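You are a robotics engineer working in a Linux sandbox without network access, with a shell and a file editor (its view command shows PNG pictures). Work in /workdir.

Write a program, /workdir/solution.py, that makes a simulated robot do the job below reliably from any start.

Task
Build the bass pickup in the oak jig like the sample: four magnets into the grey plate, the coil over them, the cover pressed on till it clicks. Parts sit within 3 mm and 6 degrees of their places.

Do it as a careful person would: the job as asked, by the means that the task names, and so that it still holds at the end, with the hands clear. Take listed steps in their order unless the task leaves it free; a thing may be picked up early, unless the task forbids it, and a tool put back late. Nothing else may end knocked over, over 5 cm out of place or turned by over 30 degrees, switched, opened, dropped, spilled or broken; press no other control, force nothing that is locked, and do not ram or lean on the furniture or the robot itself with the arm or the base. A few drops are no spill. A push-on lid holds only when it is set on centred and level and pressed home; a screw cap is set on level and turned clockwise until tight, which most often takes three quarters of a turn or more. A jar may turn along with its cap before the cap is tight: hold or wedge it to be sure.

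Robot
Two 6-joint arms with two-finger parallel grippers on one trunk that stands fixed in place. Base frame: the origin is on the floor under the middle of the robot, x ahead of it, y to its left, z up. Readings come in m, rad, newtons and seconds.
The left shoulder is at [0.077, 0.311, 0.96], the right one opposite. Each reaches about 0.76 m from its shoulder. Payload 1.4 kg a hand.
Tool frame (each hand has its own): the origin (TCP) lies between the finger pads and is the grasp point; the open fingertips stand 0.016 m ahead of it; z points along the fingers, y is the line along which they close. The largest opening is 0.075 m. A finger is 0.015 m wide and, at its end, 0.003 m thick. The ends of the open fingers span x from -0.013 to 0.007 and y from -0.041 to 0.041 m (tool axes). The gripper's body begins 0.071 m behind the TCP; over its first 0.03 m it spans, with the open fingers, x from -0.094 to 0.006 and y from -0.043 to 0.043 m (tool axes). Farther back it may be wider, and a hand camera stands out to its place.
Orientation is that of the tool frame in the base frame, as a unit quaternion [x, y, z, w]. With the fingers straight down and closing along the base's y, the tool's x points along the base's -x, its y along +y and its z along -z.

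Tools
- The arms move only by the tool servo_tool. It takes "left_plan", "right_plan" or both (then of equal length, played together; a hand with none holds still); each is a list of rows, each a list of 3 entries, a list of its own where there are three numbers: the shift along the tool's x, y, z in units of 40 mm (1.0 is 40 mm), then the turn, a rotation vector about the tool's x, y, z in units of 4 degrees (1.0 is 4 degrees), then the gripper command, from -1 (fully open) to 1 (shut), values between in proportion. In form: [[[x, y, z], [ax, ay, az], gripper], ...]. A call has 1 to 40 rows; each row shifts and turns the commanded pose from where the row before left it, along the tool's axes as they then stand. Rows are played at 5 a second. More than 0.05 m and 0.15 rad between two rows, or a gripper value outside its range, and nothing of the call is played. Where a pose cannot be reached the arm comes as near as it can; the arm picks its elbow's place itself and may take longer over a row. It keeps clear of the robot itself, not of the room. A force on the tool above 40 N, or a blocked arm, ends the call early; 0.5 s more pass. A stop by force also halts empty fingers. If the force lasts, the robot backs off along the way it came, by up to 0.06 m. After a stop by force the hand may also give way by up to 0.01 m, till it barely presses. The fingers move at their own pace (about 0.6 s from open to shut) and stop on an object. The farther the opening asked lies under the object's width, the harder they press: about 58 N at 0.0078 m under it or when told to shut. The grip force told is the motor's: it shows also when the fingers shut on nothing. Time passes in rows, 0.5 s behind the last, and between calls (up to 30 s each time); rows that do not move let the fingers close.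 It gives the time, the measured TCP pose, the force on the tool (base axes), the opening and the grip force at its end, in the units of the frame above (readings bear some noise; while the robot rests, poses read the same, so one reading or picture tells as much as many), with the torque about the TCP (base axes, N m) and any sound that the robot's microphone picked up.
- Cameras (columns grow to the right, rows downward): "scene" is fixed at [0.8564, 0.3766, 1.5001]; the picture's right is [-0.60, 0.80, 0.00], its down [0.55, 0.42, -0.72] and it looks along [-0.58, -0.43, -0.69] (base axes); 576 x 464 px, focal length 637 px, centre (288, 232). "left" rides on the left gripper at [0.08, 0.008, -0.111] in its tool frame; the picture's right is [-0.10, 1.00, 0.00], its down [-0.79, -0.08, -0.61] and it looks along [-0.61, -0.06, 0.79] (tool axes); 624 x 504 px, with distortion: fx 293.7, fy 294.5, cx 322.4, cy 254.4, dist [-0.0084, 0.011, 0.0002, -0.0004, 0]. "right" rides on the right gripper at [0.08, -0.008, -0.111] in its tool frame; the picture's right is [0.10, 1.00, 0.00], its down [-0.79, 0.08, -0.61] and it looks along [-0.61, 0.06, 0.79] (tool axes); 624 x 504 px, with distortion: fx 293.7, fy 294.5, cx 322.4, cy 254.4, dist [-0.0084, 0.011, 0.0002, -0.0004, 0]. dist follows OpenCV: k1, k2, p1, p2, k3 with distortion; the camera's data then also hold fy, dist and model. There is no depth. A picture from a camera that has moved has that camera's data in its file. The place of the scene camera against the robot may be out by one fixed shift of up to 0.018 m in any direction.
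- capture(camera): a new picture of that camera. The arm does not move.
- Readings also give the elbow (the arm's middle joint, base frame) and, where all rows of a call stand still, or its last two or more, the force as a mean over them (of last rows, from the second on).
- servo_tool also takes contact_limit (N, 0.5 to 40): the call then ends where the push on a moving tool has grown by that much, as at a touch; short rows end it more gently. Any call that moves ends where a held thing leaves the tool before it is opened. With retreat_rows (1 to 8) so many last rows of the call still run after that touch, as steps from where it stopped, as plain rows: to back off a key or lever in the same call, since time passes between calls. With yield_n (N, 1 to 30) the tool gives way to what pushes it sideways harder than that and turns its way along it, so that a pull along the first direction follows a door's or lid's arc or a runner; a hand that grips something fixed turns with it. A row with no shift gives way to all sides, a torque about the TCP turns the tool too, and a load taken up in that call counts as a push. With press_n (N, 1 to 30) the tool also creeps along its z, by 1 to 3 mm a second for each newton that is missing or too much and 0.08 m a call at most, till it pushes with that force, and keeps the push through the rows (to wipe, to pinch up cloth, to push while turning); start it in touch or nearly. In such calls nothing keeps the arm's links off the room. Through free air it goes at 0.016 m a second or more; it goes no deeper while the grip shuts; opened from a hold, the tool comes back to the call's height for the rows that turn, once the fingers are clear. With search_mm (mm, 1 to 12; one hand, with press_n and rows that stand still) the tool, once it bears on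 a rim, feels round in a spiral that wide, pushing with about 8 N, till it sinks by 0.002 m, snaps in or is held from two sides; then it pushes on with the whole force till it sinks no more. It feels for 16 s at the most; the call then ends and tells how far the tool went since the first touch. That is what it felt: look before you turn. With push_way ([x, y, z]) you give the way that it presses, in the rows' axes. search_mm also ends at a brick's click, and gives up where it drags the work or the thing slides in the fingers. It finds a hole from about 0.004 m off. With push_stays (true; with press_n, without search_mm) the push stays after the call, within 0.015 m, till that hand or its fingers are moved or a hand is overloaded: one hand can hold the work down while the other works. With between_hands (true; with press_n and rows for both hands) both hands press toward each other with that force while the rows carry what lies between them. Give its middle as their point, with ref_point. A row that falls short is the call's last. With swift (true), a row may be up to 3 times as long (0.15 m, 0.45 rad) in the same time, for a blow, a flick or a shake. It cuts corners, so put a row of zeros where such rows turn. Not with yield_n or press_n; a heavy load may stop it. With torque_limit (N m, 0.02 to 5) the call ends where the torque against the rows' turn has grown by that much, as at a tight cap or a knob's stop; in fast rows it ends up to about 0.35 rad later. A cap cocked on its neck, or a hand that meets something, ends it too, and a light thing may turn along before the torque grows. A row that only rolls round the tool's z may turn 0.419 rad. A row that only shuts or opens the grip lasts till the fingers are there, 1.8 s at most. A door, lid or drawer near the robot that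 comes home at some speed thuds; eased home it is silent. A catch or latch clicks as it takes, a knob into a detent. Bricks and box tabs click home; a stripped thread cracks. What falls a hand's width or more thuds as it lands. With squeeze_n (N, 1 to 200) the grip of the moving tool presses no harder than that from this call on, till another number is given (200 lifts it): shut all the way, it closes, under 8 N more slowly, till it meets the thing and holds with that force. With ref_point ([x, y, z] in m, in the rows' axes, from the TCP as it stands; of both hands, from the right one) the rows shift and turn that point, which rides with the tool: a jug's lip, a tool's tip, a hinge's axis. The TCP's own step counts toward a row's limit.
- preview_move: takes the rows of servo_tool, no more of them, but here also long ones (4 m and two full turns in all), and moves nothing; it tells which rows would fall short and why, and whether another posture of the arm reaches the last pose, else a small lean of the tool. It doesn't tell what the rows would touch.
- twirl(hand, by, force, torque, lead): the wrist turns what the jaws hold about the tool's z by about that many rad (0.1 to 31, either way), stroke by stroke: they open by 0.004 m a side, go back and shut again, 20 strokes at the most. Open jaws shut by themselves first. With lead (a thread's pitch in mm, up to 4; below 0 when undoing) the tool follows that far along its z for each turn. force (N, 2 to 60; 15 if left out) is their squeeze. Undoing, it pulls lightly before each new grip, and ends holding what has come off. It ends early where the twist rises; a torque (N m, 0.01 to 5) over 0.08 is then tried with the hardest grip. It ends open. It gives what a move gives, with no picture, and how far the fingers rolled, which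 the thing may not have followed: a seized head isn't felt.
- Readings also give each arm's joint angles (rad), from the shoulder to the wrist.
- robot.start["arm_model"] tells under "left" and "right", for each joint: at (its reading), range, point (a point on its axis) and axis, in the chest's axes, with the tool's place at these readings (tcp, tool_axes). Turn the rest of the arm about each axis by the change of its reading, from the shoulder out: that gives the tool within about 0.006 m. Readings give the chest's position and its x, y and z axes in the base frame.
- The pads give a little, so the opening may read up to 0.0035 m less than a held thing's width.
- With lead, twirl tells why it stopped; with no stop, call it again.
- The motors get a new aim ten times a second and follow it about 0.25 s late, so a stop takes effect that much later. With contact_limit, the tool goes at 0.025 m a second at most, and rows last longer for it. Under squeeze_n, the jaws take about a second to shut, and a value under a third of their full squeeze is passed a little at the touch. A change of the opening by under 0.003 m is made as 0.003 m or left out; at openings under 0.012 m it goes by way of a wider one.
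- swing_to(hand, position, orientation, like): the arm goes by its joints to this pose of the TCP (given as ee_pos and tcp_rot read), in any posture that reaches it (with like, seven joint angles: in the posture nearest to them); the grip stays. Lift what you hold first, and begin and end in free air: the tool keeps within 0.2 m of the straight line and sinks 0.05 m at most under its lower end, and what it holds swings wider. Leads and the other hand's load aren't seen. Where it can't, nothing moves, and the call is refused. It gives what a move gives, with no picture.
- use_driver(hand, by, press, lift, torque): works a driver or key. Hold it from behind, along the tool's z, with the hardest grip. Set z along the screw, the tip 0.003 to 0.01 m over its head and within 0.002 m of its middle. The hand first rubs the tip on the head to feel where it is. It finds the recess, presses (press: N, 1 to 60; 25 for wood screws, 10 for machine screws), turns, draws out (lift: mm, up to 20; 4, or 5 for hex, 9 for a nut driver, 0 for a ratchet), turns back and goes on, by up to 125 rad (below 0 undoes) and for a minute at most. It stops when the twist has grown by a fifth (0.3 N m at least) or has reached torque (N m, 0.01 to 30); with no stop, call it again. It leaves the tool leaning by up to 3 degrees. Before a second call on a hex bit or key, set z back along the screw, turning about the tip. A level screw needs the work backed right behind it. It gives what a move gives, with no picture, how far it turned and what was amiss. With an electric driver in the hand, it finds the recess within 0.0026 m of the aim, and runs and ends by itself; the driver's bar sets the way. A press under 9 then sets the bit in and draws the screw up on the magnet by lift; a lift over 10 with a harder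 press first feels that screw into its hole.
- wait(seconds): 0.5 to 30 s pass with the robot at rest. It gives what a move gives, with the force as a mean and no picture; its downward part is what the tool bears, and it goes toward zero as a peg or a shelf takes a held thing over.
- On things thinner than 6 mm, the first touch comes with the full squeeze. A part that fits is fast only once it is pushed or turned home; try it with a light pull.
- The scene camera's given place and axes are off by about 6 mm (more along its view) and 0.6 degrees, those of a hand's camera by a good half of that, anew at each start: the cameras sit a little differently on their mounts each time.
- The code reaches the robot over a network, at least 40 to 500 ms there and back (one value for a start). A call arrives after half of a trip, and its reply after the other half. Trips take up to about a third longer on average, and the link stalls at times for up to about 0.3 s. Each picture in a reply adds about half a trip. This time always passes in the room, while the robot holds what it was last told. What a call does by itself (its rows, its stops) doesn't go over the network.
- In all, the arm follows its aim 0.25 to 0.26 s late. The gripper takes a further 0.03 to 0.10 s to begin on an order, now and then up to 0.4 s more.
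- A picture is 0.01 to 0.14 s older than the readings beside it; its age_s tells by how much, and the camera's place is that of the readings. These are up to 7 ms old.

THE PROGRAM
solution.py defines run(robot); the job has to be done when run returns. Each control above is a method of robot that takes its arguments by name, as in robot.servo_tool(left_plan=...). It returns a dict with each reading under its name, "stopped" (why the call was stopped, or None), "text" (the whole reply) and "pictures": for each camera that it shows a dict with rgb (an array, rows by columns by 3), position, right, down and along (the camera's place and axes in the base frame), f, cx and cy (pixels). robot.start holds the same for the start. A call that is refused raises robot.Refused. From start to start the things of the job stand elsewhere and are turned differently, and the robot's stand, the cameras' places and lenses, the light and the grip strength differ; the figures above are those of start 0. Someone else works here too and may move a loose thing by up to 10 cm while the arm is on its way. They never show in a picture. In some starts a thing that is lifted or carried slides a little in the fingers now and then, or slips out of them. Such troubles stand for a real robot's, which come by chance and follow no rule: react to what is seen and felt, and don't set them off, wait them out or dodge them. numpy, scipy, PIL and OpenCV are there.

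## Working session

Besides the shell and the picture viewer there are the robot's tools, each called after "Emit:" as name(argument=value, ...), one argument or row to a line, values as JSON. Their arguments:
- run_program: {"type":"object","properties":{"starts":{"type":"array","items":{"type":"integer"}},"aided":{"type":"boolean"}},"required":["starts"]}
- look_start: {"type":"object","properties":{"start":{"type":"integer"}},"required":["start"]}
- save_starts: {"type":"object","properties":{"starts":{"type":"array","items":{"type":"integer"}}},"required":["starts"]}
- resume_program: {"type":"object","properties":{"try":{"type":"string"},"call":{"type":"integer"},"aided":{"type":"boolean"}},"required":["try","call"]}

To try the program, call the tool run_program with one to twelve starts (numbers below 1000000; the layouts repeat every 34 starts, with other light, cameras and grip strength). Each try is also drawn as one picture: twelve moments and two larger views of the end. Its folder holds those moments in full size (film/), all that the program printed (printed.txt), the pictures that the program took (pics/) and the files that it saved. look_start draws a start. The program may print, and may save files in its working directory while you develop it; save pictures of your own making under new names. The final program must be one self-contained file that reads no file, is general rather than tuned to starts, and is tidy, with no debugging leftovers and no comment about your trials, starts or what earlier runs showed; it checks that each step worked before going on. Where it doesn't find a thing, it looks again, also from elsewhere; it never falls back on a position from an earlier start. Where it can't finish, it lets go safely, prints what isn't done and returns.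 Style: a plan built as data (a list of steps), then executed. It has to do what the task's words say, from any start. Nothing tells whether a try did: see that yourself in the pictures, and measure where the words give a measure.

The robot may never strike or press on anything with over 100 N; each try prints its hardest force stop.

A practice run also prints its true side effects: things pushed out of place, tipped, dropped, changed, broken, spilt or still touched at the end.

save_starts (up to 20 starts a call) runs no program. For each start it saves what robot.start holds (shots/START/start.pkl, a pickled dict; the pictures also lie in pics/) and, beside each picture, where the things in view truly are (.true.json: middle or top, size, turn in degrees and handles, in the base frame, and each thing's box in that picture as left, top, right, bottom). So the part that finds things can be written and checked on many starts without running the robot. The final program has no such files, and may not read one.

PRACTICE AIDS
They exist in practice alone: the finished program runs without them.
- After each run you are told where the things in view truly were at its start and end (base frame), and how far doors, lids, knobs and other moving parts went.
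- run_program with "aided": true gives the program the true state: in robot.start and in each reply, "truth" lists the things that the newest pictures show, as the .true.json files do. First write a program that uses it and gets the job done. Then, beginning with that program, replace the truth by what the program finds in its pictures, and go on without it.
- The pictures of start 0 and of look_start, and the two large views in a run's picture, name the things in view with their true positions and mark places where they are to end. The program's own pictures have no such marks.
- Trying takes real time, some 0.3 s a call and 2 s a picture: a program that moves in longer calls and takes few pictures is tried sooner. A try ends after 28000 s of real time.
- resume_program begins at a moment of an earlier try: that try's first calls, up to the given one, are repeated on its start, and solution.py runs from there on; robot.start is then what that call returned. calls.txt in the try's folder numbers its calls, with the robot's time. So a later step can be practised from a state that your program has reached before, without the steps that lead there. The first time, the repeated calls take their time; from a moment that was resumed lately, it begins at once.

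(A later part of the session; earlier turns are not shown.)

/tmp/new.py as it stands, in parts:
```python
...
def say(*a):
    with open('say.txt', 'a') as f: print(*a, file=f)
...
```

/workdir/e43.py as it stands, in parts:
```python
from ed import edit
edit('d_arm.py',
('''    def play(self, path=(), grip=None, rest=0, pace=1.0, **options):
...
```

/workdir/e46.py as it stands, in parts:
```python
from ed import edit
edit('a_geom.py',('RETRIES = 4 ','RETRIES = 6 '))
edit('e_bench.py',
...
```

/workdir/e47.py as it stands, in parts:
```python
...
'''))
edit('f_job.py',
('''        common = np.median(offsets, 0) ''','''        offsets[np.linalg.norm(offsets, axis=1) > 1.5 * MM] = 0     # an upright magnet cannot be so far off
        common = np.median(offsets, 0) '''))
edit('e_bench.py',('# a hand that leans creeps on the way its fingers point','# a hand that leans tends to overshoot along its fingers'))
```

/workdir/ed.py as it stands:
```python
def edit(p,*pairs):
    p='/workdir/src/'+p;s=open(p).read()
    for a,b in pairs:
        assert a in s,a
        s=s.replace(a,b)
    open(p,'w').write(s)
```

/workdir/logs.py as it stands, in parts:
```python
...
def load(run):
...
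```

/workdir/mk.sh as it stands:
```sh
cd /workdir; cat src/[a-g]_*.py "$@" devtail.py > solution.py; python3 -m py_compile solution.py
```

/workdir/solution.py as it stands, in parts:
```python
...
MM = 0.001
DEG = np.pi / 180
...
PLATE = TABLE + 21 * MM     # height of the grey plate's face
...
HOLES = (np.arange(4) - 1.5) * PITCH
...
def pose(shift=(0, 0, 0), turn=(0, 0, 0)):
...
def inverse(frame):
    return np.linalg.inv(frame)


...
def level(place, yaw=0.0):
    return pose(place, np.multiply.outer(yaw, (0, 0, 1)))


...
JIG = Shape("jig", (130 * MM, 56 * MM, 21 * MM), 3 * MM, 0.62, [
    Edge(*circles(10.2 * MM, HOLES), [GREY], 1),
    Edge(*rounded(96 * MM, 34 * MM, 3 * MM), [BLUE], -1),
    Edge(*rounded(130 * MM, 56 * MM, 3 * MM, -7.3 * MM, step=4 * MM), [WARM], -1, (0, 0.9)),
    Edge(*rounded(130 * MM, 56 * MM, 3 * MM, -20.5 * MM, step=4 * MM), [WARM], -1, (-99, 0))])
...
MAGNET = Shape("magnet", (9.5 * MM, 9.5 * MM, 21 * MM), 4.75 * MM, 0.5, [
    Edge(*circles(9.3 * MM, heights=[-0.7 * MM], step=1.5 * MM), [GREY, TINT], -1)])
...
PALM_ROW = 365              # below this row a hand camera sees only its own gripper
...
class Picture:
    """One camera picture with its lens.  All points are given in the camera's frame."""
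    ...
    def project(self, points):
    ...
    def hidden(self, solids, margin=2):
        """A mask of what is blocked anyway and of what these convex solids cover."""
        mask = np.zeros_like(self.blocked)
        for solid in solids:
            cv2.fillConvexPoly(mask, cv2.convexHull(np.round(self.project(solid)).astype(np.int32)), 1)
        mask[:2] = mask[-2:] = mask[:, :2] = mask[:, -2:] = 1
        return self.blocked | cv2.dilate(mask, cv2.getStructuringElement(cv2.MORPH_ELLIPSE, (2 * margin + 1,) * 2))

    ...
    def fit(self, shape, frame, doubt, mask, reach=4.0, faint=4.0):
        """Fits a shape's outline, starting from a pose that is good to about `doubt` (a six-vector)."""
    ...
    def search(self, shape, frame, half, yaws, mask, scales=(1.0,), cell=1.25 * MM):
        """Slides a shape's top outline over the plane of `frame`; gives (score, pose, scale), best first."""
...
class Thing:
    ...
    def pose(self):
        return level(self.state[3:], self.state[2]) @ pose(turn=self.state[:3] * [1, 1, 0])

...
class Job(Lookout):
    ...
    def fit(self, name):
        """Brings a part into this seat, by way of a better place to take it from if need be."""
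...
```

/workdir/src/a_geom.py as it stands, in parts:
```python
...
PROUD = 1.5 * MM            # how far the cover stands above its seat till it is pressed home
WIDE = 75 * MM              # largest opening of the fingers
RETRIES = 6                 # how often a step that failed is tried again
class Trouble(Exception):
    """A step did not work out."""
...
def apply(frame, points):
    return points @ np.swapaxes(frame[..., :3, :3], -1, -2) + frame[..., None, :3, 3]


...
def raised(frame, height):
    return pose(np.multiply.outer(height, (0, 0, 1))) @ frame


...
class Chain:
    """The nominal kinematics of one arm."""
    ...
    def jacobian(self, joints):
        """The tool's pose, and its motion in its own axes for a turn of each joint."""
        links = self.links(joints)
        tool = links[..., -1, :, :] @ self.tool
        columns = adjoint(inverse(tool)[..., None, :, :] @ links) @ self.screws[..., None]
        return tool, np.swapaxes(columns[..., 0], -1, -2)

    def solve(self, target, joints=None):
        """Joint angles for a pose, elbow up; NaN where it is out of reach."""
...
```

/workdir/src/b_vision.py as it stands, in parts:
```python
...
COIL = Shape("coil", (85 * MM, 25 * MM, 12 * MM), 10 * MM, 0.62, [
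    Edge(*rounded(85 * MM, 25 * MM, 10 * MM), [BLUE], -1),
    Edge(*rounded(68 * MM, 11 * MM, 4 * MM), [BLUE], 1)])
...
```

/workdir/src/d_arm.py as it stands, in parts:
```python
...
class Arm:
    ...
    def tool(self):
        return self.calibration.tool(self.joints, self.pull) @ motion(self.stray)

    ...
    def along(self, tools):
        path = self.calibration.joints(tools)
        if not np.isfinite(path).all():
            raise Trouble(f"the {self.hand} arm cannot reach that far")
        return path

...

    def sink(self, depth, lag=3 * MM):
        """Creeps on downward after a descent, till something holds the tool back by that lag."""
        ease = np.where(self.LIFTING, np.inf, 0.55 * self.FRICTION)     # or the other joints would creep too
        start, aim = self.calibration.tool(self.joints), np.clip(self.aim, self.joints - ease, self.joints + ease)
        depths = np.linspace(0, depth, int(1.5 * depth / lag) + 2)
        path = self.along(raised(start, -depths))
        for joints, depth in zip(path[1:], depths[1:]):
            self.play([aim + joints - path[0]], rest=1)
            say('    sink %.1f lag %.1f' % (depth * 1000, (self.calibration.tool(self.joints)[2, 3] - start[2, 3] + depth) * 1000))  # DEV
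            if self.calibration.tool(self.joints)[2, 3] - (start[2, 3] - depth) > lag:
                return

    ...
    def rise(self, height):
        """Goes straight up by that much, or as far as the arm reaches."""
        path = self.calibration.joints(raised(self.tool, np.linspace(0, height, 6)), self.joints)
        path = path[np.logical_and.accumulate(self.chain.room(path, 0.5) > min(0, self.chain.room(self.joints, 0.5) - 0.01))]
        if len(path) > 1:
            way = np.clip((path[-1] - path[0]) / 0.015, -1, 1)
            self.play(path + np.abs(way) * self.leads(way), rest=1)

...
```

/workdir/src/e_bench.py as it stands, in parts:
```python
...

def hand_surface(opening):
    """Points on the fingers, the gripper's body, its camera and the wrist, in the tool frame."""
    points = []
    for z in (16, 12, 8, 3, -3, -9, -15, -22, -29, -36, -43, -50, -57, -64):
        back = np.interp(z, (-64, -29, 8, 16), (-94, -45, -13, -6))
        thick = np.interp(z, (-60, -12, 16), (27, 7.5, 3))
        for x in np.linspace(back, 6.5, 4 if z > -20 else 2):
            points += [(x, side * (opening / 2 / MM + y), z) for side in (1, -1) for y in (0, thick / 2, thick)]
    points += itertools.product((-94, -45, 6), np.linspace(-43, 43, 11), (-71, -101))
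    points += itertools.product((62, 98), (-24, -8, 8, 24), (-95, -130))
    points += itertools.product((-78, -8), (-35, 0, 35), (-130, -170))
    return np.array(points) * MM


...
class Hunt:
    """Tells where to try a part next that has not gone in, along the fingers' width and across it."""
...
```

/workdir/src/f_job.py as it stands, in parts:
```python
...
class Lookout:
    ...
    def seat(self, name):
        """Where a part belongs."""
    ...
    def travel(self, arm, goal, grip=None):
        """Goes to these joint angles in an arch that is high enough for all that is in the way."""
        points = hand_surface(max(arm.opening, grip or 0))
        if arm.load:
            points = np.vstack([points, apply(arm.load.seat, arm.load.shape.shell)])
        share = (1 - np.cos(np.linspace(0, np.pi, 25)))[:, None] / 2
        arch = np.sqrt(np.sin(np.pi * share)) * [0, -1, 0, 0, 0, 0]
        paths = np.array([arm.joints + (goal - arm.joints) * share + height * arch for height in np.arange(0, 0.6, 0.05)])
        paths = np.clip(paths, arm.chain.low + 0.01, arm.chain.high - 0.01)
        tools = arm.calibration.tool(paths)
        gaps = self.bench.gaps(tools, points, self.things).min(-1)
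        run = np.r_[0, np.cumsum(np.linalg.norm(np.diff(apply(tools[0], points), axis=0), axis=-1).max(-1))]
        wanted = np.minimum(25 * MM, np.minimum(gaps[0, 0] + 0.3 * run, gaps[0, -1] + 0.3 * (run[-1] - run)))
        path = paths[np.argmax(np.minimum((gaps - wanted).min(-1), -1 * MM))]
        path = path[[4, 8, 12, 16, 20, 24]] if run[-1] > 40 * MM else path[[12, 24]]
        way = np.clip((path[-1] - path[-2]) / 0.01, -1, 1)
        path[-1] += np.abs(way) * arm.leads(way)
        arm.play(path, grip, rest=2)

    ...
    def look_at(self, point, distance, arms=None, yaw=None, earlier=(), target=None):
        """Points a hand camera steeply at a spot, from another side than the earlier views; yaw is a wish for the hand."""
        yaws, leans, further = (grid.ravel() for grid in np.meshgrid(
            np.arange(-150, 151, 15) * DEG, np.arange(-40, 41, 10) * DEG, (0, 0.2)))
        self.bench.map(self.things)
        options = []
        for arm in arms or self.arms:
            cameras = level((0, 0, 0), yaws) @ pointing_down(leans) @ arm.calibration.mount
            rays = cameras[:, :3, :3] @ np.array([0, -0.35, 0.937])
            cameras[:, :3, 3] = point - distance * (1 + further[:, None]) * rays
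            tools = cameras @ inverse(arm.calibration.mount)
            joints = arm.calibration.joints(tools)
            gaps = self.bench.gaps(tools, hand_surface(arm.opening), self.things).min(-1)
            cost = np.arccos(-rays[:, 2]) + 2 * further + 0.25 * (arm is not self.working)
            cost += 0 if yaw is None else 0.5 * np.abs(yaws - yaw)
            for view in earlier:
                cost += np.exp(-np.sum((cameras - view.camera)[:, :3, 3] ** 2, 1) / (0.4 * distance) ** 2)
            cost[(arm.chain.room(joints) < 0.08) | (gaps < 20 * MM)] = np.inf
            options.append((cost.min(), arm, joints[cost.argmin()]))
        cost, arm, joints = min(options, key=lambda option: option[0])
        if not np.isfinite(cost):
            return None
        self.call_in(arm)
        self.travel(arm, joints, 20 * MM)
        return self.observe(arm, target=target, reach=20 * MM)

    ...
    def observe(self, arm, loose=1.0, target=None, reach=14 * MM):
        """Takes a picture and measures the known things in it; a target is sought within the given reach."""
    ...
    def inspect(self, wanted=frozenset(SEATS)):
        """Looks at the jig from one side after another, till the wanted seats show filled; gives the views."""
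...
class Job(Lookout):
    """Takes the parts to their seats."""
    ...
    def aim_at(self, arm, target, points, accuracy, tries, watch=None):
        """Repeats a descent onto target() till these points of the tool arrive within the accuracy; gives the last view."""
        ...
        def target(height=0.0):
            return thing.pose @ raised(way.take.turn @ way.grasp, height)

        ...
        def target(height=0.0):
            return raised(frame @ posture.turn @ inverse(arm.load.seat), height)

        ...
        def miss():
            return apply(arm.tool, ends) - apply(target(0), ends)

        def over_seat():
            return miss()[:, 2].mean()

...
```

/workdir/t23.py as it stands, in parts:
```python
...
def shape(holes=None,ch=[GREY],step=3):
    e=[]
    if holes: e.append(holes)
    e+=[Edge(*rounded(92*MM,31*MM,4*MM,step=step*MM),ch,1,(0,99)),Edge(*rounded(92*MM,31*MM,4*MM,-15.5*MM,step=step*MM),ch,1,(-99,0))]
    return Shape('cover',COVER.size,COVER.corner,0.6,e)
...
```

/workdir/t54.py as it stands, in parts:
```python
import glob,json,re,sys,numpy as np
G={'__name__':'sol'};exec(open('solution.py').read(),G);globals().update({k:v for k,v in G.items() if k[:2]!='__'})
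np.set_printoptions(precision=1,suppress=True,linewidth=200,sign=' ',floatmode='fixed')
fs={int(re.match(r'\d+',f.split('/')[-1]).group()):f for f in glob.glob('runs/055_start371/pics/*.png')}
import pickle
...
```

```bash
cd /workdir && cat > t55.py <<'P'
import glob,json,re,sys,numpy as np
G={'__name__':'sol'};exec(open('solution.py').read(),G);globals().update({k:v for k,v in G.items() if k[:2]!='__'})
np.set_printoptions(precision=1,suppress=True,linewidth=200,sign=' ',floatmode='fixed')
fs={int(re.match(r'\d+',f.split('/')[-1]).group()):f for f in glob.glob('runs/055_start371/pics/*.png')}
T=[]
for c in [c for c in sorted(fs) if 224<c<247]:
    d=json.load(open(fs[c][:-3]+'json'));im=cv2.imread(fs[c]);d['rgb']=im[...,::-1].copy();pic=Picture(d)
    m=pic.hidden([]);m[PALM_ROW:]=1
    R=pic.search(JIG,inverse(pic.told)@level((0.435,-0.05,PLATE),np.pi/2),(45*MM,45*MM),np.arange(-9,10,3)*DEG,m,np.arange(0.88,1.13,0.04))
    if not R: print(c,'none');continue
    _,fr,sc=R[0];fr[:3,3]/=sc
    j=pic.fit(JIG,fr,np.array([0.05]*3+[5*MM]*3),m,5);j=pic.fit(JIG,j.pose,np.array([0.05]*3+[5*MM]*3),m,3)
    out=[]
    for h in HOLES:
        f=j.pose@pose((h,0,16*MM));S=pic.search(MAGNET,f,(7*MM,7*MM),[0],m)
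        if S:
            s=pic.fit(MAGNET,S[0][1],np.array([0.003]*3+[2*MM,2*MM,0.01*MM]),m);out.append('%s %.2f'%((inverse(f)@s.pose)[:2,3]*1000,s.found))
        else: out.append('-')
    print(c,'%.2f'%j.found,'cam',(inverse(j.pose)[:3,3]*1000).round(),*out)
    p=pic.project(j.pose[:3,3]+0.01*j.pose[:3,2]).astype(int);t=cv2.copyMakeBorder(im,90,90,90,90,0)[p[1]:p[1]+180,p[0]:p[0]+180]
    t=cv2.resize(t,None,fx=2,fy=2,interpolation=cv2.INTER_CUBIC);cv2.putText(t,str(c),(4,16),0,0.55,(0,0,255),2);T.append(t)
T+=[T[0]*0]*(-len(T)%4)
cv2.imwrite('view/g371.png',np.vstack([np.hstack(T[i:i+4]) for i in range(0,len(T),4)]))
P
OMP_NUM_THREADS=1 python3 t55.py
```

```text
225 0.25 cam [-170.0  -35.0   87.0] [ 8.4 -0.8] 0.38 [ 7.5  2.1] 0.88 [ 2.7  3.9] 0.79 [ 3.0  6.1] 0.83
228 0.58 cam [-172.0  -11.0   88.0] [ 6.9  0.2] 0.38 [ 5.8  1.1] 0.96 [ 1.9  1.5] 0.58 [ 2.4  0.3] 0.58
234 0.34 cam [-211.0   28.0   88.0] [ 4.6 -9.2] 0.12 [14.7 -8.7] 0.71 [-3.7 -8.7] 0.71 -
240 0.48 cam [ -5.0   2.0 185.0] [ 9.8  1.8] 0.88 [ 7.3  1.8] 1.00 [ 4.3  1.7] 1.00 [ 1.4  2.1] 0.83
242 none
244 0.53 cam [  50.0  111.0  219.0] [ 0.7 -0.1] 0.58 [-0.2 -0.2] 0.83 [-0.3  0.4] 1.00 [-1.8 -3.7] 0.42
246 none
```

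View /workdir/view/g371.png

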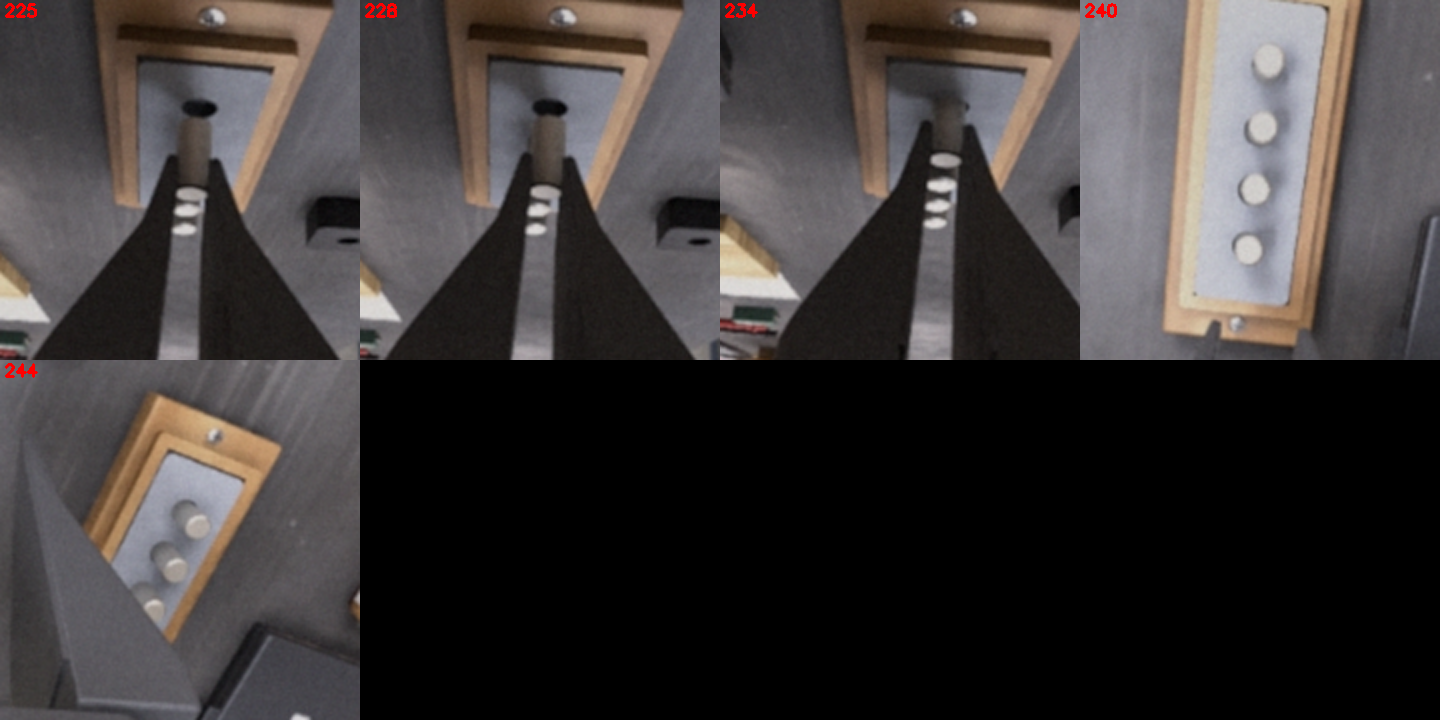

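```bash
cd /workdir && cat > solution.py <<'P'
def run(robot):
    r = robot.capture(camera="right")
    print(r["right_ee_pos"], r["right_joint angles"], r["right_force"], r["right_opening"])
    for t in r["truth"]:
        if t["name"] in ("rod magnet", "copper coil", "grey bobbin plate"):
            print(t["name"], t["centre"], t["yaw"], t["tilt"])
P
```

```text
(no output)
```

Emit:
resume_program(
  try="055_start371",
  call=267,
  aided=true,
)

```text
start 371: the program crashed; ended at 458 s after 1 calls; force stops 0; side effects: bp coil is still touched; picture: runs/057_start371/film.png
truly, at the start (base frame, m): copper coil middle [0.325, -0.166, 0.806], turned -150.0 degrees; rod magnet middle [0.449, 0.124, 0.81], turned -170.0 degrees; rod magnet middle [0.335, -0.009, 0.81], turned 10.0 degrees; rod magnet middle [0.303, -0.01, 0.81], turned 100.0 degrees; rod magnet middle [0.303, -0.063, 0.81], turned 73.0 degrees; black pickup cover middle [0.326, 0.033, 0.808], turned 2.0 degrees; mounted sample pickup middle [0.43, -0.2, 0.814], turned -90.0 degrees; grey bobbin plate middle [0.435, -0.05, 0.817], turned -90.0 degrees; ink pad lid middle [0.535, -0.115, 0.814], turned to -0.0 degrees (shut 0.0, open 115.0); black ink pad middle [0.537, -0.115, 0.806], turned -90.0 degrees; white index card middle [0.58, 0.31, 0.8], turned -90.0 degrees; rubber stamp middle [0.55, -0.01, 0.839], turned -90.0 degrees; maple finish sample middle [0.62, 0.17, 0.806], turned -86.0 degrees; mahogany offcut middle [0.63, -0.24, 0.822], turned -90.0 degrees
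truly, at the end (base frame, m): copper coil middle [0.435, -0.054, 0.842], turned -90.0 degrees; rod magnet middle [0.435, -0.081, 0.827], turned -137.0 degrees; rod magnet middle [0.435, -0.04, 0.826], turned -21.0 degrees; rod magnet middle [0.435, -0.022, 0.826], turned 101.0 degrees; rod magnet middle [0.435, -0.059, 0.826], turned -137.0 degrees; black pickup cover middle [0.326, 0.033, 0.808], turned 2.0 degrees; grey bobbin plate middle [0.435, -0.05, 0.817], turned -90.0 degrees; ink pad lid middle [0.535, -0.115, 0.814], turned to -0.0 degrees (shut 0.0, open 115.0); rubber stamp middle [0.55, -0.01, 0.839], turned -90.0 degrees; black ink pad middle [0.537, -0.115, 0.806], turned -90.0 degrees; mounted sample pickup middle [0.43, -0.2, 0.814], turned -90.0 degrees; mahogany offcut middle [0.63, -0.24, 0.822], turned -90.0 degrees; sanding block middle [0.71, -0.11, 0.815], turned 0.0 degrees; maple finish sample middle [0.62, 0.17, 0.806], turned -86.0 degrees; white index card middle [0.58, 0.31, 0.8], turned -90.0 degrees
truly, parts that move: ink pad lid turns from 0 (shut) to 115 (open) degrees: -0 at the start, -0 to -0 on the way, -0 at the end; control plate volume knob turns from 0 (shut) to 300 (open) degrees: 0 at the start, 0 to 0 on the way, 0 at the end
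Traceback (most recent call last):
  File "solution.py", line 3, in run
    print(r["right_ee_pos"], r["right_joint angles"], r["right_force"], r["right_opening"])
          ~^^^^^^^^^^^^^^^^
KeyError: 'right_ee_pos'
```

Emit:
resume_program(
  try="055_start371",
  call=256,
  aided=true,
)

```text
start 371: the program crashed; ended at 447 s after 1 calls; force stops 0; side effects: bp coil is still touched; picture: runs/058_start371/film.png
truly, at the start (base frame, m): copper coil middle [0.325, -0.166, 0.806], turned -150.0 degrees; rod magnet middle [0.449, 0.124, 0.81], turned -170.0 degrees; rod magnet middle [0.335, -0.009, 0.81], turned 10.0 degrees; rod magnet middle [0.303, -0.01, 0.81], turned 100.0 degrees; rod magnet middle [0.303, -0.063, 0.81], turned 73.0 degrees; black pickup cover middle [0.326, 0.033, 0.808], turned 2.0 degrees; mounted sample pickup middle [0.43, -0.2, 0.814], turned -90.0 degrees; grey bobbin plate middle [0.435, -0.05, 0.817], turned -90.0 degrees; ink pad lid middle [0.535, -0.115, 0.814], turned to -0.0 degrees (shut 0.0, open 115.0); black ink pad middle [0.537, -0.115, 0.806], turned -90.0 degrees; white index card middle [0.58, 0.31, 0.8], turned -90.0 degrees; rubber stamp middle [0.55, -0.01, 0.839], turned -90.0 degrees; maple finish sample middle [0.62, 0.17, 0.806], turned -86.0 degrees; mahogany offcut middle [0.63, -0.24, 0.822], turned -90.0 degrees
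truly, at the end (base frame, m): copper coil middle [0.435, -0.05, 0.846], turned -90.0 degrees; rod magnet middle [0.435, -0.081, 0.827], turned -134.0 degrees; rod magnet middle [0.435, -0.041, 0.826], turned -21.0 degrees; rod magnet middle [0.435, -0.022, 0.826], turned 100.0 degrees; rod magnet middle [0.435, -0.059, 0.826], turned -137.0 degrees; black pickup cover middle [0.326, 0.033, 0.808], turned 2.0 degrees; grey bobbin plate middle [0.435, -0.05, 0.817], turned -90.0 degrees; rubber stamp middle [0.55, -0.01, 0.839], turned -90.0 degrees; ink pad lid middle [0.535, -0.115, 0.814], turned to -0.0 degrees (shut 0.0, open 115.0); black ink pad middle [0.537, -0.115, 0.806], turned -90.0 degrees; mounted sample pickup middle [0.43, -0.2, 0.814], turned -90.0 degrees; mahogany offcut middle [0.63, -0.24, 0.822], turned -90.0 degrees; sanding block middle [0.71, -0.11, 0.815], turned 0.0 degrees; maple finish sample middle [0.62, 0.17, 0.806], turned -86.0 degrees; white index card middle [0.58, 0.31, 0.8], turned -90.0 degrees
truly, parts that move: ink pad lid turns from 0 (shut) to 115 (open) degrees: -0 at the start, -0 to -0 on the way, -0 at the end; control plate volume knob turns from 0 (shut) to 300 (open) degrees: 0 at the start, 0 to 0 on the way, 0 at the end
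Traceback (most recent call last):
  File "solution.py", line 3, in run
    print(r["right_ee_pos"], r["right_joint angles"], r["right_force"], r["right_opening"])
          ~^^^^^^^^^^^^^^^^
KeyError: 'right_ee_pos'
```

```bash
cd /workdir && cp old/sol_054_final.py solution.py; ls runs | tail -3
```

```text
056_start371
057_start371
058_start371
```

```bash
cd /workdir && cat > solution.py <<'P'
def run(robot):
    r = robot.capture(camera="right")
    print([(t["name"][-4:], t["centre"], t["tilt"]) for t in r["truth"] if t["name"] in ("rod magnet", "copper coil")], robot.start.get("right_joint angles"))
P
```

```text
(no output)
```

Emit:
resume_program(
  try="055_start371",
  call=229,
  aided=true,
)

```text
start 371: the program ran to its end; ended at 416 s after 1 calls; force stops 0; side effects: bp coil is still touched; picture: runs/059_start371/film.png
truly, at the start (base frame, m): copper coil middle [0.325, -0.166, 0.806], turned -150.0 degrees; rod magnet middle [0.449, 0.124, 0.81], turned -170.0 degrees; rod magnet middle [0.335, -0.009, 0.81], turned 10.0 degrees; rod magnet middle [0.303, -0.01, 0.81], turned 100.0 degrees; rod magnet middle [0.303, -0.063, 0.81], turned 73.0 degrees; black pickup cover middle [0.326, 0.033, 0.808], turned 2.0 degrees; mounted sample pickup middle [0.43, -0.2, 0.814], turned -90.0 degrees; grey bobbin plate middle [0.435, -0.05, 0.817], turned -90.0 degrees; ink pad lid middle [0.535, -0.115, 0.814], turned to -0.0 degrees (shut 0.0, open 115.0); black ink pad middle [0.537, -0.115, 0.806], turned -90.0 degrees; white index card middle [0.58, 0.31, 0.8], turned -90.0 degrees; rubber stamp middle [0.55, -0.01, 0.839], turned -90.0 degrees; maple finish sample middle [0.62, 0.17, 0.806], turned -86.0 degrees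; mahogany offcut middle [0.63, -0.24, 0.822], turned -90.0 degrees
truly, at the end (base frame, m): copper coil middle [0.435, -0.05, 0.852], turned -90.0 degrees; rod magnet middle [0.435, -0.079, 0.826], turned -131.0 degrees; rod magnet middle [0.435, -0.041, 0.826], turned -21.0 degrees; rod magnet middle [0.435, -0.023, 0.826], turned 100.0 degrees; rod magnet middle [0.435, -0.06, 0.826], turned -137.0 degrees; black pickup cover middle [0.326, 0.033, 0.808], turned 2.0 degrees; grey bobbin plate middle [0.435, -0.051, 0.817], turned -90.0 degrees; rubber stamp middle [0.55, -0.01, 0.839], turned -90.0 degrees; ink pad lid middle [0.535, -0.115, 0.814], turned to -0.0 degrees (shut 0.0, open 115.0); black ink pad middle [0.537, -0.115, 0.806], turned -90.0 degrees; mounted sample pickup middle [0.43, -0.2, 0.814], turned -90.0 degrees; mahogany offcut middle [0.63, -0.24, 0.822], turned -90.0 degrees; sanding block middle [0.71, -0.11, 0.815], turned 0.0 degrees; maple finish sample middle [0.62, 0.17, 0.806], turned -86.0 degrees; white index card middle [0.58, 0.31, 0.8], turned -90.0 degrees
truly, parts that move: ink pad lid turns from 0 (shut) to 115 (open) degrees: -0 at the start, -0 to -0 on the way, -0 at the end; control plate volume knob turns from 0 (shut) to 300 (open) degrees: 0 at the start, 0 to 0 on the way, 0 at the end
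[('coil', [0.435, -0.05, 0.852], 0), ('gnet', [0.435, -0.079, 0.826], 0), ('gnet', [0.435, -0.041, 0.826], 0), ('gnet', [0.435, -0.023, 0.826], 0), ('gnet', [0.435, -0.06, 0.826], 0)] [0.682, 0.89, 0.0, 0.998, 1.244, 1.593, -0.93]
```

```bash
cd /workdir && cp old/sol_054_final.py solution.py; sed -n 228,240p runs/055_start371/calls.txt | tr '\n' ';'
```

```text
228 413.8 s servo_tool;229 415.9 s servo_tool;230 416.0 s capture;231 417.2 s servo_tool;232 418.3 s servo_tool;233 419.3 s servo_tool;234 420.4 s servo_tool;235 421.4 s servo_tool;236 422.5 s servo_tool;237 423.5 s servo_tool;238 424.6 s servo_tool;239 425.7 s servo_tool;240 425.8 s capture;
```

```bash
cd /workdir && cat > t56.py <<'P'
import re,sys,glob,numpy as np
kind=sys.argv[1]
for d in sum((sorted(glob.glob(f'runs/{r}_start*')) for r in sys.argv[2:]),[]):
    on=False;cur=[];last=None;hover=None
    for l in open(d+'/say.txt'):
        if l.startswith('FIT'): on=l.split()[1]==kind;lean=l.split()[9]+l.split()[3][0]
        m=re.match(r'   #\d+ t=\S+ servo . \d+ +\[([^\]]*)\]',l)
        if m: last=np.array(eval(m.group(1)))*1000;cur.append(last)
        if l.startswith('  aim'): hover=last;cur=[]
        if on and l.startswith('  over seat'):
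            h=float(l.split()[2]);D=np.array(cur)-hover
            if len(D): print(d[5:8]+d[-3:],lean,'end%3.0f'%h,' '.join('%.0f:%.1f'%(h+p[2]-D[-1,2],np.hypot(*p[:2])) for p in D if h+p[2]-D[-1,2]>9))
P
python3 t56.py coil 051 053 | cut -c1-150
```

```text
051348 -40r end 17 23:0.1 22:0.6 21:0.4 19:0.4 17:0.3 17:0.9
051348 -40r end 18 23:0.5 21:0.8 20:1.2 18:1.2 18:0.8 18:0.8 18:0.7
051348 -40r end  3 24:0.2 20:0.6 21:0.7 19:0.4 18:0.4 17:0.6 16:0.6 13:0.4 12:0.6 12:0.6 10:0.6
051349 -35l end 14 25:0.9 24:0.7 23:0.8 21:1.0 21:0.6 21:0.6 20:0.2 19:0.2 18:0.0 15:1.3 15:0.9 14:0.8 14:0.6
051349 -35l end  2 25:0.6 23:1.1 22:0.9 22:0.8 20:1.0 20:0.5 19:0.8 17:0.6 17:0.6 16:1.0 13:1.5 13:1.3 13:1.0 12:1.1 11:0.9 11:0.8 11:0.8 10:0.8 9:0.6
051350 30r end  0 23:0.6 24:0.9 23:0.8 18:0.6 17:0.7 17:0.6 17:0.5 17:1.0 16:1.2 14:1.0 13:0.9 12:1.3 10:1.1
051351 0r end  0 23:0.3 20:0.4 20:0.5 19:0.4 17:0.6 14:1.3 14:1.4 13:0.7 11:1.4 10:1.2 9:0.9 9:1.2
051352 20r end  0 25:0.1 24:0.3 19:0.9 19:0.7 19:0.8 17:0.1 15:0.8 15:0.5 14:0.8 12:0.6
051353 0r end  0 24:0.4 23:0.3 21:0.2 19:0.9 18:0.8 17:0.5 17:0.5 15:0.2 14:0.3 11:1.2 10:0.6
051354 -25r end 16 22:0.3 22:0.1 20:0.4 18:1.2 16:1.1 16:0.4 16:0.6 16:0.7 16:1.0
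051354 -25r end 16 24:0.4 22:0.7 22:0.9 21:0.6 19:0.9 18:0.5 16:0.6 16:0.8
051354 -25r end 16 24:0.4 21:0.2 21:1.6 20:1.5 17:0.1 16:0.2 16:0.1 16:0.2 16:0.3
051354 -25r end 16 24:0.2 21:1.3 21:0.4 20:0.7 18:0.8 17:0.7 17:0.7 16:0.2 16:0.4
051354 -25r end 16 24:0.2 23:0.2 21:0.4 19:0.7 18:0.5 17:0.7 16:0.4 16:0.2 16:0.2 16:0.2
051354 -25r end 16 23:0.0 23:0.0 20:0.9 19:1.0 17:0.4 16:0.4 16:1.4 16:1.3
051354 0r end  2 20:0.0 20:0.5 18:0.3 17:0.9 16:1.0 15:0.5 14:0.5 12:0.2 12:0.2 10:0.1 9:0.8
051355 -35l end  1 23:1.0 21:0.6 21:0.5 21:0.5 20:1.7 17:0.4 16:0.4 15:0.3 12:0.4 12:0.7 12:1.1 11:1.5 10:1.8
053275 30r end  0 25:0.1 22:0.6 21:0.8 19:0.6 18:0.3 16:0.6 15:0.3 14:0.8 13:0.9 10:0.8 10:0.4 9:0.5
053356 -5r end  0 20:1.4 20:1.0 19:0.3 19:0.4 17:1.4 16:0.6 15:0.8 14:0.8 12:0.8 11:1.4
053357 -10l end  2 23:0.6 20:1.1 20:1.0 18:0.6 17:0.9 16:0.7 15:0.6 14:1.0 13:0.6 11:0.9 11:0.8 10:0.4
053358 30r end  1 22:0.8 20:1.1 19:1.4 17:1.3 17:0.4 16:0.0 15:0.5 13:0.4 12:0.5 11:0.6 10:0.5 10:0.5 9:0.4
053359 -35r end  1 23:0.1 22:0.8 20:0.9 18:0.1 17:0.7 16:0.1 15:0.4 14:0.5 13:0.4 11:0.2 10:0.4 9:1.0
053360 -40r end 16 26:0.4 23:0.4 23:0.3 21:0.6 21:0.3 21:0.3 20:0.3 18:0.4 18:0.5 16:0.2 16:0.9 16:1.5
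053360 -40r end 18 26:0.4 26:0.5 26:0.5 25:1.2 25:1.4 22:0.6 21:0.9 18:0.7 18:0.5 18:0.6 18:0.9
053360 -40r end 17 25:0.1 21:0.8 21:0.1 21:0.3 20:0.4 17:0.4 17:0.4 17:0.2 17:0.2
053360 -40r end 15 18:0.5 17:0.9 17:0.7 15:0.7 15:0.7
053360 -40r end 16 26:0.4 26:0.5 23:0.6 22:0.2 22:0.9 21:0.3 21:0.8 19:0.3 18:1.0 16:0.5 17:0.9 16:1.2 16:1.2
053360 -40r end  2 26:0.1 25:0.2 24:0.3 23:0.4 22:0.3 21:0.3 20:0.4 19:1.1 18:0.5 18:0.8 15:0.5 15:0.2 15:0.6 14:1.0 12:0.6 12:0.8 10:0.9 10:1.2
053361 30l end  0 22:0.4 22:0.5 21:0.5 15:1.3 15:1.0 15:0.9 14:0.3 14:0.4 12:0.2 10:0.4 10:0.6
053362 -25r end  1 22:0.5 21:0.1 20:0.3 17:0.8 17:0.0 16:0.3 14:0.4 13:0.4 11:0.2 10:0.3
```

```bash
cd /workdir && cat > t57.py <<'P'
import glob,json,re,sys,numpy as np,pickle
G={'__name__':'sol'};exec(open('solution.py').read(),G);globals().update({k:v for k,v in G.items() if k[:2]!='__'})
np.set_printoptions(precision=1,suppress=True,linewidth=200,sign=' ',floatmode='fixed')
st=pickle.load(open('runs/056_start371/log.stream','rb'))
ch=Chain(st['arm_model']['right'],np.array(st['chest position']))
told=pose(st['right_ee_pos'],Rotation.from_quat(st['right_tcp_rot']).as_rotvec());mount=inverse(told)@Picture(st['pictures']['right']).told
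fs={int(re.match(r'\d+',f.split('/')[-1]).group()):f for f in glob.glob('runs/055_start371/pics/*.png')}
q0=None
for c in [258,261,265,275,280,283,287,290,293,304,310,322,327,330,345,350,362]:
    d=json.load(open(fs[c][:-3]+'json'));d['rgb']=np.zeros((2,2,3));T=Picture(d).told@inverse(mount);q=ch.solve(T)
    if c==265: q0=q;T0=T
    if q0 is not None: print(c,'tcp',(T[:3,3]-T0[:3,3])*1000,'dq',(q-q0)*1000)
print('per 10 mm down',(ch.solve(raised(T0,-0.01))-q0)*1000)
T,J=ch.jacobian(q0);print('tcp per mrad\n',np.round(T[:3,:3]@J[3:]*10,1).T)
P
python3 t57.py
```

```text
265 tcp [ 0.0  0.0  0.0] dq [ 0.0  0.0  0.0  0.0  0.0  0.0]
275 tcp [-0.2 -4.6 -6.3] dq [ -1.1  -1.1  30.9 -20.7  18.1   0.5]
280 tcp [-1.5 -2.2 -4.4] dq [ -0.0  -4.0  26.0 -16.0   4.8   0.9]
283 tcp [ 0.3 -0.6  1.1] dq [-0.6 -9.7 13.0 -8.9  0.9 -6.5]
287 tcp [ 0.7 -0.7 -0.2] dq [-2.9  4.5 -7.7  6.0 -2.7 -2.9]
290 tcp [-0.5 -3.1 -3.3] dq [-3.5 -2.3 18.3 -9.0  2.7 -4.4]
293 tcp [-0.2 -1.9 -2.5] dq [ -3.0  -5.7  20.2 -14.0  -0.6  -3.2]
304 tcp [-0.1 -4.7 -7.0] dq [ -3.0  -3.7  37.2 -26.4  13.3  -2.1]
310 tcp [ 0.6 -1.1  0.6] dq [-1.9 -2.5  2.6 -1.1  2.5 -0.9]
322 tcp [-0.0 -4.5 -6.7] dq [ -2.3  -1.8  33.0 -23.6  14.9  -0.1]
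327 tcp [ 0.4 -0.2 -0.3] dq [ 2.5  3.7 -4.1  2.5  9.2  0.2]
330 tcp [-0.2  0.8 -0.1] dq [ 3.0 -1.1  2.7 -3.7  4.0  2.8]
345 tcp [ -0.2  -0.3 -12.1] dq [  3.7   8.4  35.2 -40.4  11.2   3.2]
350 tcp [-0.7 -2.0 -0.9] dq [-1.8 -4.9 12.9 -4.4  1.5 -2.8]
362 tcp [ -0.4  -2.0 -11.4] dq [ -2.3  -1.1  47.8 -45.6   1.3  -2.8]
per 10 mm down [  0.0   4.7  31.1 -35.9  -0.0   0.0]
tcp per mrad
 [[-2.6  3.8 -0.0]
 [-0.7 -0.6 -4.3]
 [-2.0 -1.6 -2.3]
 [-1.9 -1.5  0.2]
 [ 1.0 -1.3  0.4]
 [-0.4 -0.0 -0.0]]
```

```bash
cd /workdir && cat > t58.py <<'P'
import re,sys,glob,numpy as np,collections
R=collections.defaultdict(list)
for d in sum((sorted(glob.glob(f'runs/{r}_start*')) for r in sys.argv[1:]),[]):
    kind=None;cur=[];last=None;hover=None
    for l in open(d+'/say.txt'):
        if l.startswith('FIT'): kind=l.split()[1]
        m=re.match(r'   #\d+ t=\S+ servo . \d+ +\[([^\]]*)\]',l)
        if m: last=np.array(eval(m.group(1)))*1000;cur.append(last)
        if l.startswith('  aim'): hover=last;cur=[]
        if l.startswith('  over seat') and cur:
            h=float(l.split()[2]);D=np.array(cur)-hover;first={'magnet':5,'coil':15.5,'cover':12}[kind]
            H=h+D[:,2]-D[-1,2];dr=np.hypot(D[:,0],D[:,1])[H>first-2.5]
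            if len(dr): R[kind,h<first-2.5].append((round(dr.max(),1),d[5:8]+d[-3:]))
for k,v in sorted(R.items()): a=np.array([x[0] for x in v]);print(k,len(a),np.percentile(a,[50,90,97]).round(1),[(float(x),y) for x,y in sorted(v)[-5:]])
P
python3 t58.py 041 044 045 047 048 051 052 053
```

```text
Traceback (most recent call last):
  File "/workdir/t58.py", line 5, in <module>
    for l in open(d+'/say.txt'):
             ~~~~^^^^^^^^^^^^^^
FileNotFoundError: [Errno 2] No such file or directory: 'runs/041_start316/say.txt'
```

```bash
cd /workdir && python3 t58.py $(ls runs/*/say.txt | cut -c6-8 | sort -u | awk '$1>=37 && $1!=56')
```

```text
('coil', False) 57 [1.2 1.7 1.9] [(1.8, '043337'), (1.8, '048326'), (1.9, '042330'), (1.9, '047342'), (2.4, '048326')]
('coil', True) 64 [1.1 1.7 1.9] [(1.8, '040310'), (1.8, '043332'), (1.9, '043337'), (2.1, '042324'), (2.5, '042327')]
('cover', False) 45 [1.  1.8 2.3] [(1.9, '040313'), (1.9, '051355'), (2.2, '053360'), (2.3, '052245'), (3.7, '052313')]
('cover', True) 108 [0.9 1.5 1.8] [(1.7, '051355'), (1.8, '037302'), (1.8, '051355'), (1.8, '052275'), (2.2, '052313')]
('magnet', False) 143 [1.1 2.  2.9] [(2.9, '051352'), (3.2, '037302'), (3.7, '053358'), (4.0, '052348'), (5.3, '051348')]
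('magnet', True) 286 [0.8 1.3 1.6] [(1.7, '051353'), (1.7, '052348'), (1.7, '052349'), (1.8, '040313'), (1.8, '043335')]
```

```bash
cd /workdir && cat ed.py && python3 - <<'P'
from ed import edit
edit('d_arm.py',
('''    def sink(self, depth, lag=3 * MM):
        """Creeps on downward after a descent, till something holds the tool back by that lag."""''',
'''    def sink(self, depth, lag=3 * MM, drift=np.inf):
        """Creeps on downward after a descent, till the tool is held back by that lag or goes aside by that drift."""'''),
('''            if self.calibration.tool(self.joints)[2, 3] - (start[2, 3] - depth) > lag:
''','''            moved = self.calibration.tool(self.joints)[:3, 3] - start[:3, 3]
            if moved[2] + depth > lag or np.linalg.norm(moved[:2]) > drift:
'''))
edit('e_bench.py',
('''def hand_surface(opening):
    """Points on the fingers, the gripper's body, its camera and the wrist, in the tool frame."""''',
'''def hand_surface(opening, load=None):
    """Points on the fingers, the gripper's body, its camera, the wrist and the load, in the tool frame."""'''),
('''    return np.array(points) * MM
''','''    return np.vstack([np.array(points) * MM] + ([apply(load.seat, load.shape.shell)] if load else []))
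'''))
edit('f_job.py',
('''        points = hand_surface(max(arm.opening, grip or 0))
        if arm.load:
            points = np.vstack([points, apply(arm.load.seat, arm.load.shape.shell)])
''','''        points = hand_surface(max(arm.opening, grip or 0), arm.load)
'''),
('''        for arm in arms or self.arms:
            cameras =''','''        for arm in arms or [arm for arm in self.arms if arm.load] or self.arms:
            cameras ='''),
('''            rays = cameras[:, :3, :3] @ np.array([0, -0.35, 0.937])
''','''            ray = np.c_[aside * bool(arm.load), np.full_like(aside, -0.374), np.ones_like(aside)]      # past its load
            rays = np.einsum("nij,nj->ni", cameras[:, :3, :3], ray / np.linalg.norm(ray, axis=1, keepdims=True))
'''),
('''        yaws, leans, further = (grid.ravel() for grid in np.meshgrid(
            np.arange(-150, 151, 15) * DEG, np.arange(-40, 41, 10) * DEG, (0, 0.2)))
''','''        yaws, leans, further = (grid.ravel() for grid in np.meshgrid(
            np.arange(-150, 151, 15) * DEG, np.arange(-40, 41, 10) * DEG, (0, 0.2)))
'''),
('''hand_surface(arm.opening), self.things).min(-1)
            cost = np.arccos''','''hand_surface(arm.opening, arm.load), self.things).min(-1)
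            cost = np.arccos'''),
('''        self.travel(arm, joints, 20 * MM)
        return self.observe''','''        self.travel(arm, joints, None if arm.load else 20 * MM)
        return self.observe'''))
edit('f_job.py',
('''            ray = np.c_[aside * bool(arm.load), np.full_like(aside, -0.374), np.ones_like(aside)]      # past its load
            rays = np.einsum("nij,nj->ni", cameras[:, :3, :3], ray / np.linalg.norm(ray, axis=1, keepdims=True))
''','''            aside = 0.4 * np.sign(arm.chain.points[0, 1]) if arm.load else 0       # a load fills the picture's middle
            rays = cameras[:, :3, :3] @ np.array([aside, -0.35, np.sqrt(1 - aside ** 2 - 0.35 ** 2)])
'''))
P
grep -n "def insert" -A48 src/f_job.py | sed -n 16,50p | cut -c1-150
```

```text
def edit(p,*pairs):
    p='/workdir/src/'+p;s=open(p).read()
    for a,b in pairs:
        assert a in s,a
        s=s.replace(a,b)
    open(p,'w').write(s)
509-
510-        def over_seat():
511-            return miss()[:, 2].mean()
512-
513-        self.travel(arm, arm.along(target(max(entry.hover, 18 * MM) + 12 * MM)))
514-        self.observe(arm)
515-        for turn in range(6):
516-            self.aim_at(arm, lambda: target(entry.hover), ends, 0.9 * MM, 5)
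517-            aimed, patience = miss(), 3
518-            # Where the part stops short of its seat but not on the rim, a joint may only have stuck.
519-            while patience > 0 and (height := over_seat()) > 2 * MM and abs(height - entry.first) > 2.5 * MM:
520-                arm.sink(height + 2 * MM, entry.urge)
521-                if over_seat() > height - 1 * MM:
522-                    patience = patience - 1 if height > entry.first + 4.5 * MM else 0
523-            self.observe(arm, 3)
524-            say('  over seat', over_seat() * 1000, miss().mean(0) * 1000 + [0, 0, 0], hunt.offset * 1000, np.linalg.norm(miss()[:, :2], axis=1).ma
525-            # The cover has more play on the coil than on the magnets.
526-            off_centre = shape is COVER and np.linalg.norm(miss()[:, :2], axis=1).max() > 1.2 * MM
527-            if over_seat() > entry.first - 2.5 * MM:
528-                hunt.rule_out(np.mean([aimed, miss()], 1) @ (self.seat(name) @ way.put.turn)[:3, :2])
529-            elif not off_centre or turn > 2:
530-                self.release(arm, way.put.opening)
531-                return
532-            arm.relax()
533-            arm.rise(10 * MM)
534-        raise Trouble(f"the {shape.name} does not go in")
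535-
536-    def fit(self, name):
537-        """Brings a part into this seat, by way of a better place to take it from if need be."""
538-        shape, seat = SEATS[name], self.seat(name)
539-        self.bench.map(self.things)
540-        choices = [(self.transfer(thing, thing.pose, seat), thing) for thing in self.loose if thing.shape is shape]
541-        if not choices:
542-            raise Trouble(f"no {shape.name} is at hand")
```

```bash
cd /workdir && python3 - <<'P'
from ed import edit
edit('f_job.py',
('''            aside = 0.4 * np.sign(arm.chain.points[0, 1]) if arm.load else 0       # a load fills the picture's middle
''','''            aside = 0.4 if arm.load else 0      # a load fills the middle of the picture
'''),
('''        self.travel(arm, arm.along(target(max(entry.hover, 18 * MM) + 12 * MM)))
        self.observe(arm)
        for turn in range(6):
            self.aim_at(arm, lambda: target(entry.hover), ends, 0.9 * MM, 5)
''','''        for turn in range(6):
            if turn == 0 or shape is COIL:
                self.travel(arm, arm.along(target(max(entry.hover, 18 * MM) + 12 * MM)))
                self.observe(arm)
            self.aim_at(arm, lambda: target(entry.hover), ends, 0.9 * MM, 5)
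'''),
('''                arm.sink(height + 2 * MM, entry.urge)
                if over_seat() > height - 1 * MM:
''','''                arm.sink(height + 2 * MM, entry.urge, DRIFT)
                if over_seat() > entry.first and np.linalg.norm((miss() - aimed)[:, :2].mean(0)) > DRIFT:
                    break
                if over_seat() > height - 1 * MM:
'''),
('''            arm.rise(10 * MM)
        raise Trouble(f"the {shape.name} does not go in")
''','''            arm.rise(20 * MM if shape is COIL else 10 * MM)
            if shape is COIL:
                self.check_magnets()
        raise Trouble(f"the {shape.name} does not go in")

    def check_magnets(self):
        """Makes sure that the coil has left the magnets upright; another try would topple one that leans."""
        self.inspect(set(range(4)))
        say('  check', {k: (inverse(self.seat(k)) @ t.pose)[:2, 3].round(4) * 1000 for k, t in self.fitted.items()})  # DEV
        if self.cocked or len(self.fitted) < 4:
            raise Trouble("not all magnets stand upright any more")
'''))
edit('a_geom.py',('''WIDE = 75''','''DRIFT = 2.5 * MM            # how far a part may go aside while it is lowered into its seat
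WIDE = 75'''))
P
cat > x10.py <<'P'
# ======== DEV: the first coil tries miss on purpose
_init = Hunt.__init__
_insert = Job.insert
STATE = {'coil': False, 'n': 0}
def insert(self, way, name):
    STATE['coil'] = name == 'coil'
    STATE['rng'] = np.random.default_rng(int(abs(self.robot.start['left_ee_pos'][0]) * 1e4))
    _insert(self, way, name)
    if name == 'coil': raise KeyError('stop')
Job.insert = insert
_rule = Hunt.rule_out
def spoil(self):
    if STATE['coil'] and STATE['n'] < 4:
        STATE['n'] += 1
        self.true = self.offset
        self.offset = np.array([STATE['rng'].choice([-1, 1]) * STATE['rng'].uniform(2.2, 4), STATE['rng'].uniform(-1.2, 1.2)]) * MM
def init(self, grasp): _init(self, grasp); spoil(self)
def rule(self, m): _rule(self, m); spoil(self)
Hunt.__init__, Hunt.rule_out = init, rule
P
sh mk.sh x10.py && cp solution.py old/sol_060.py
```

```text
(no output)
```

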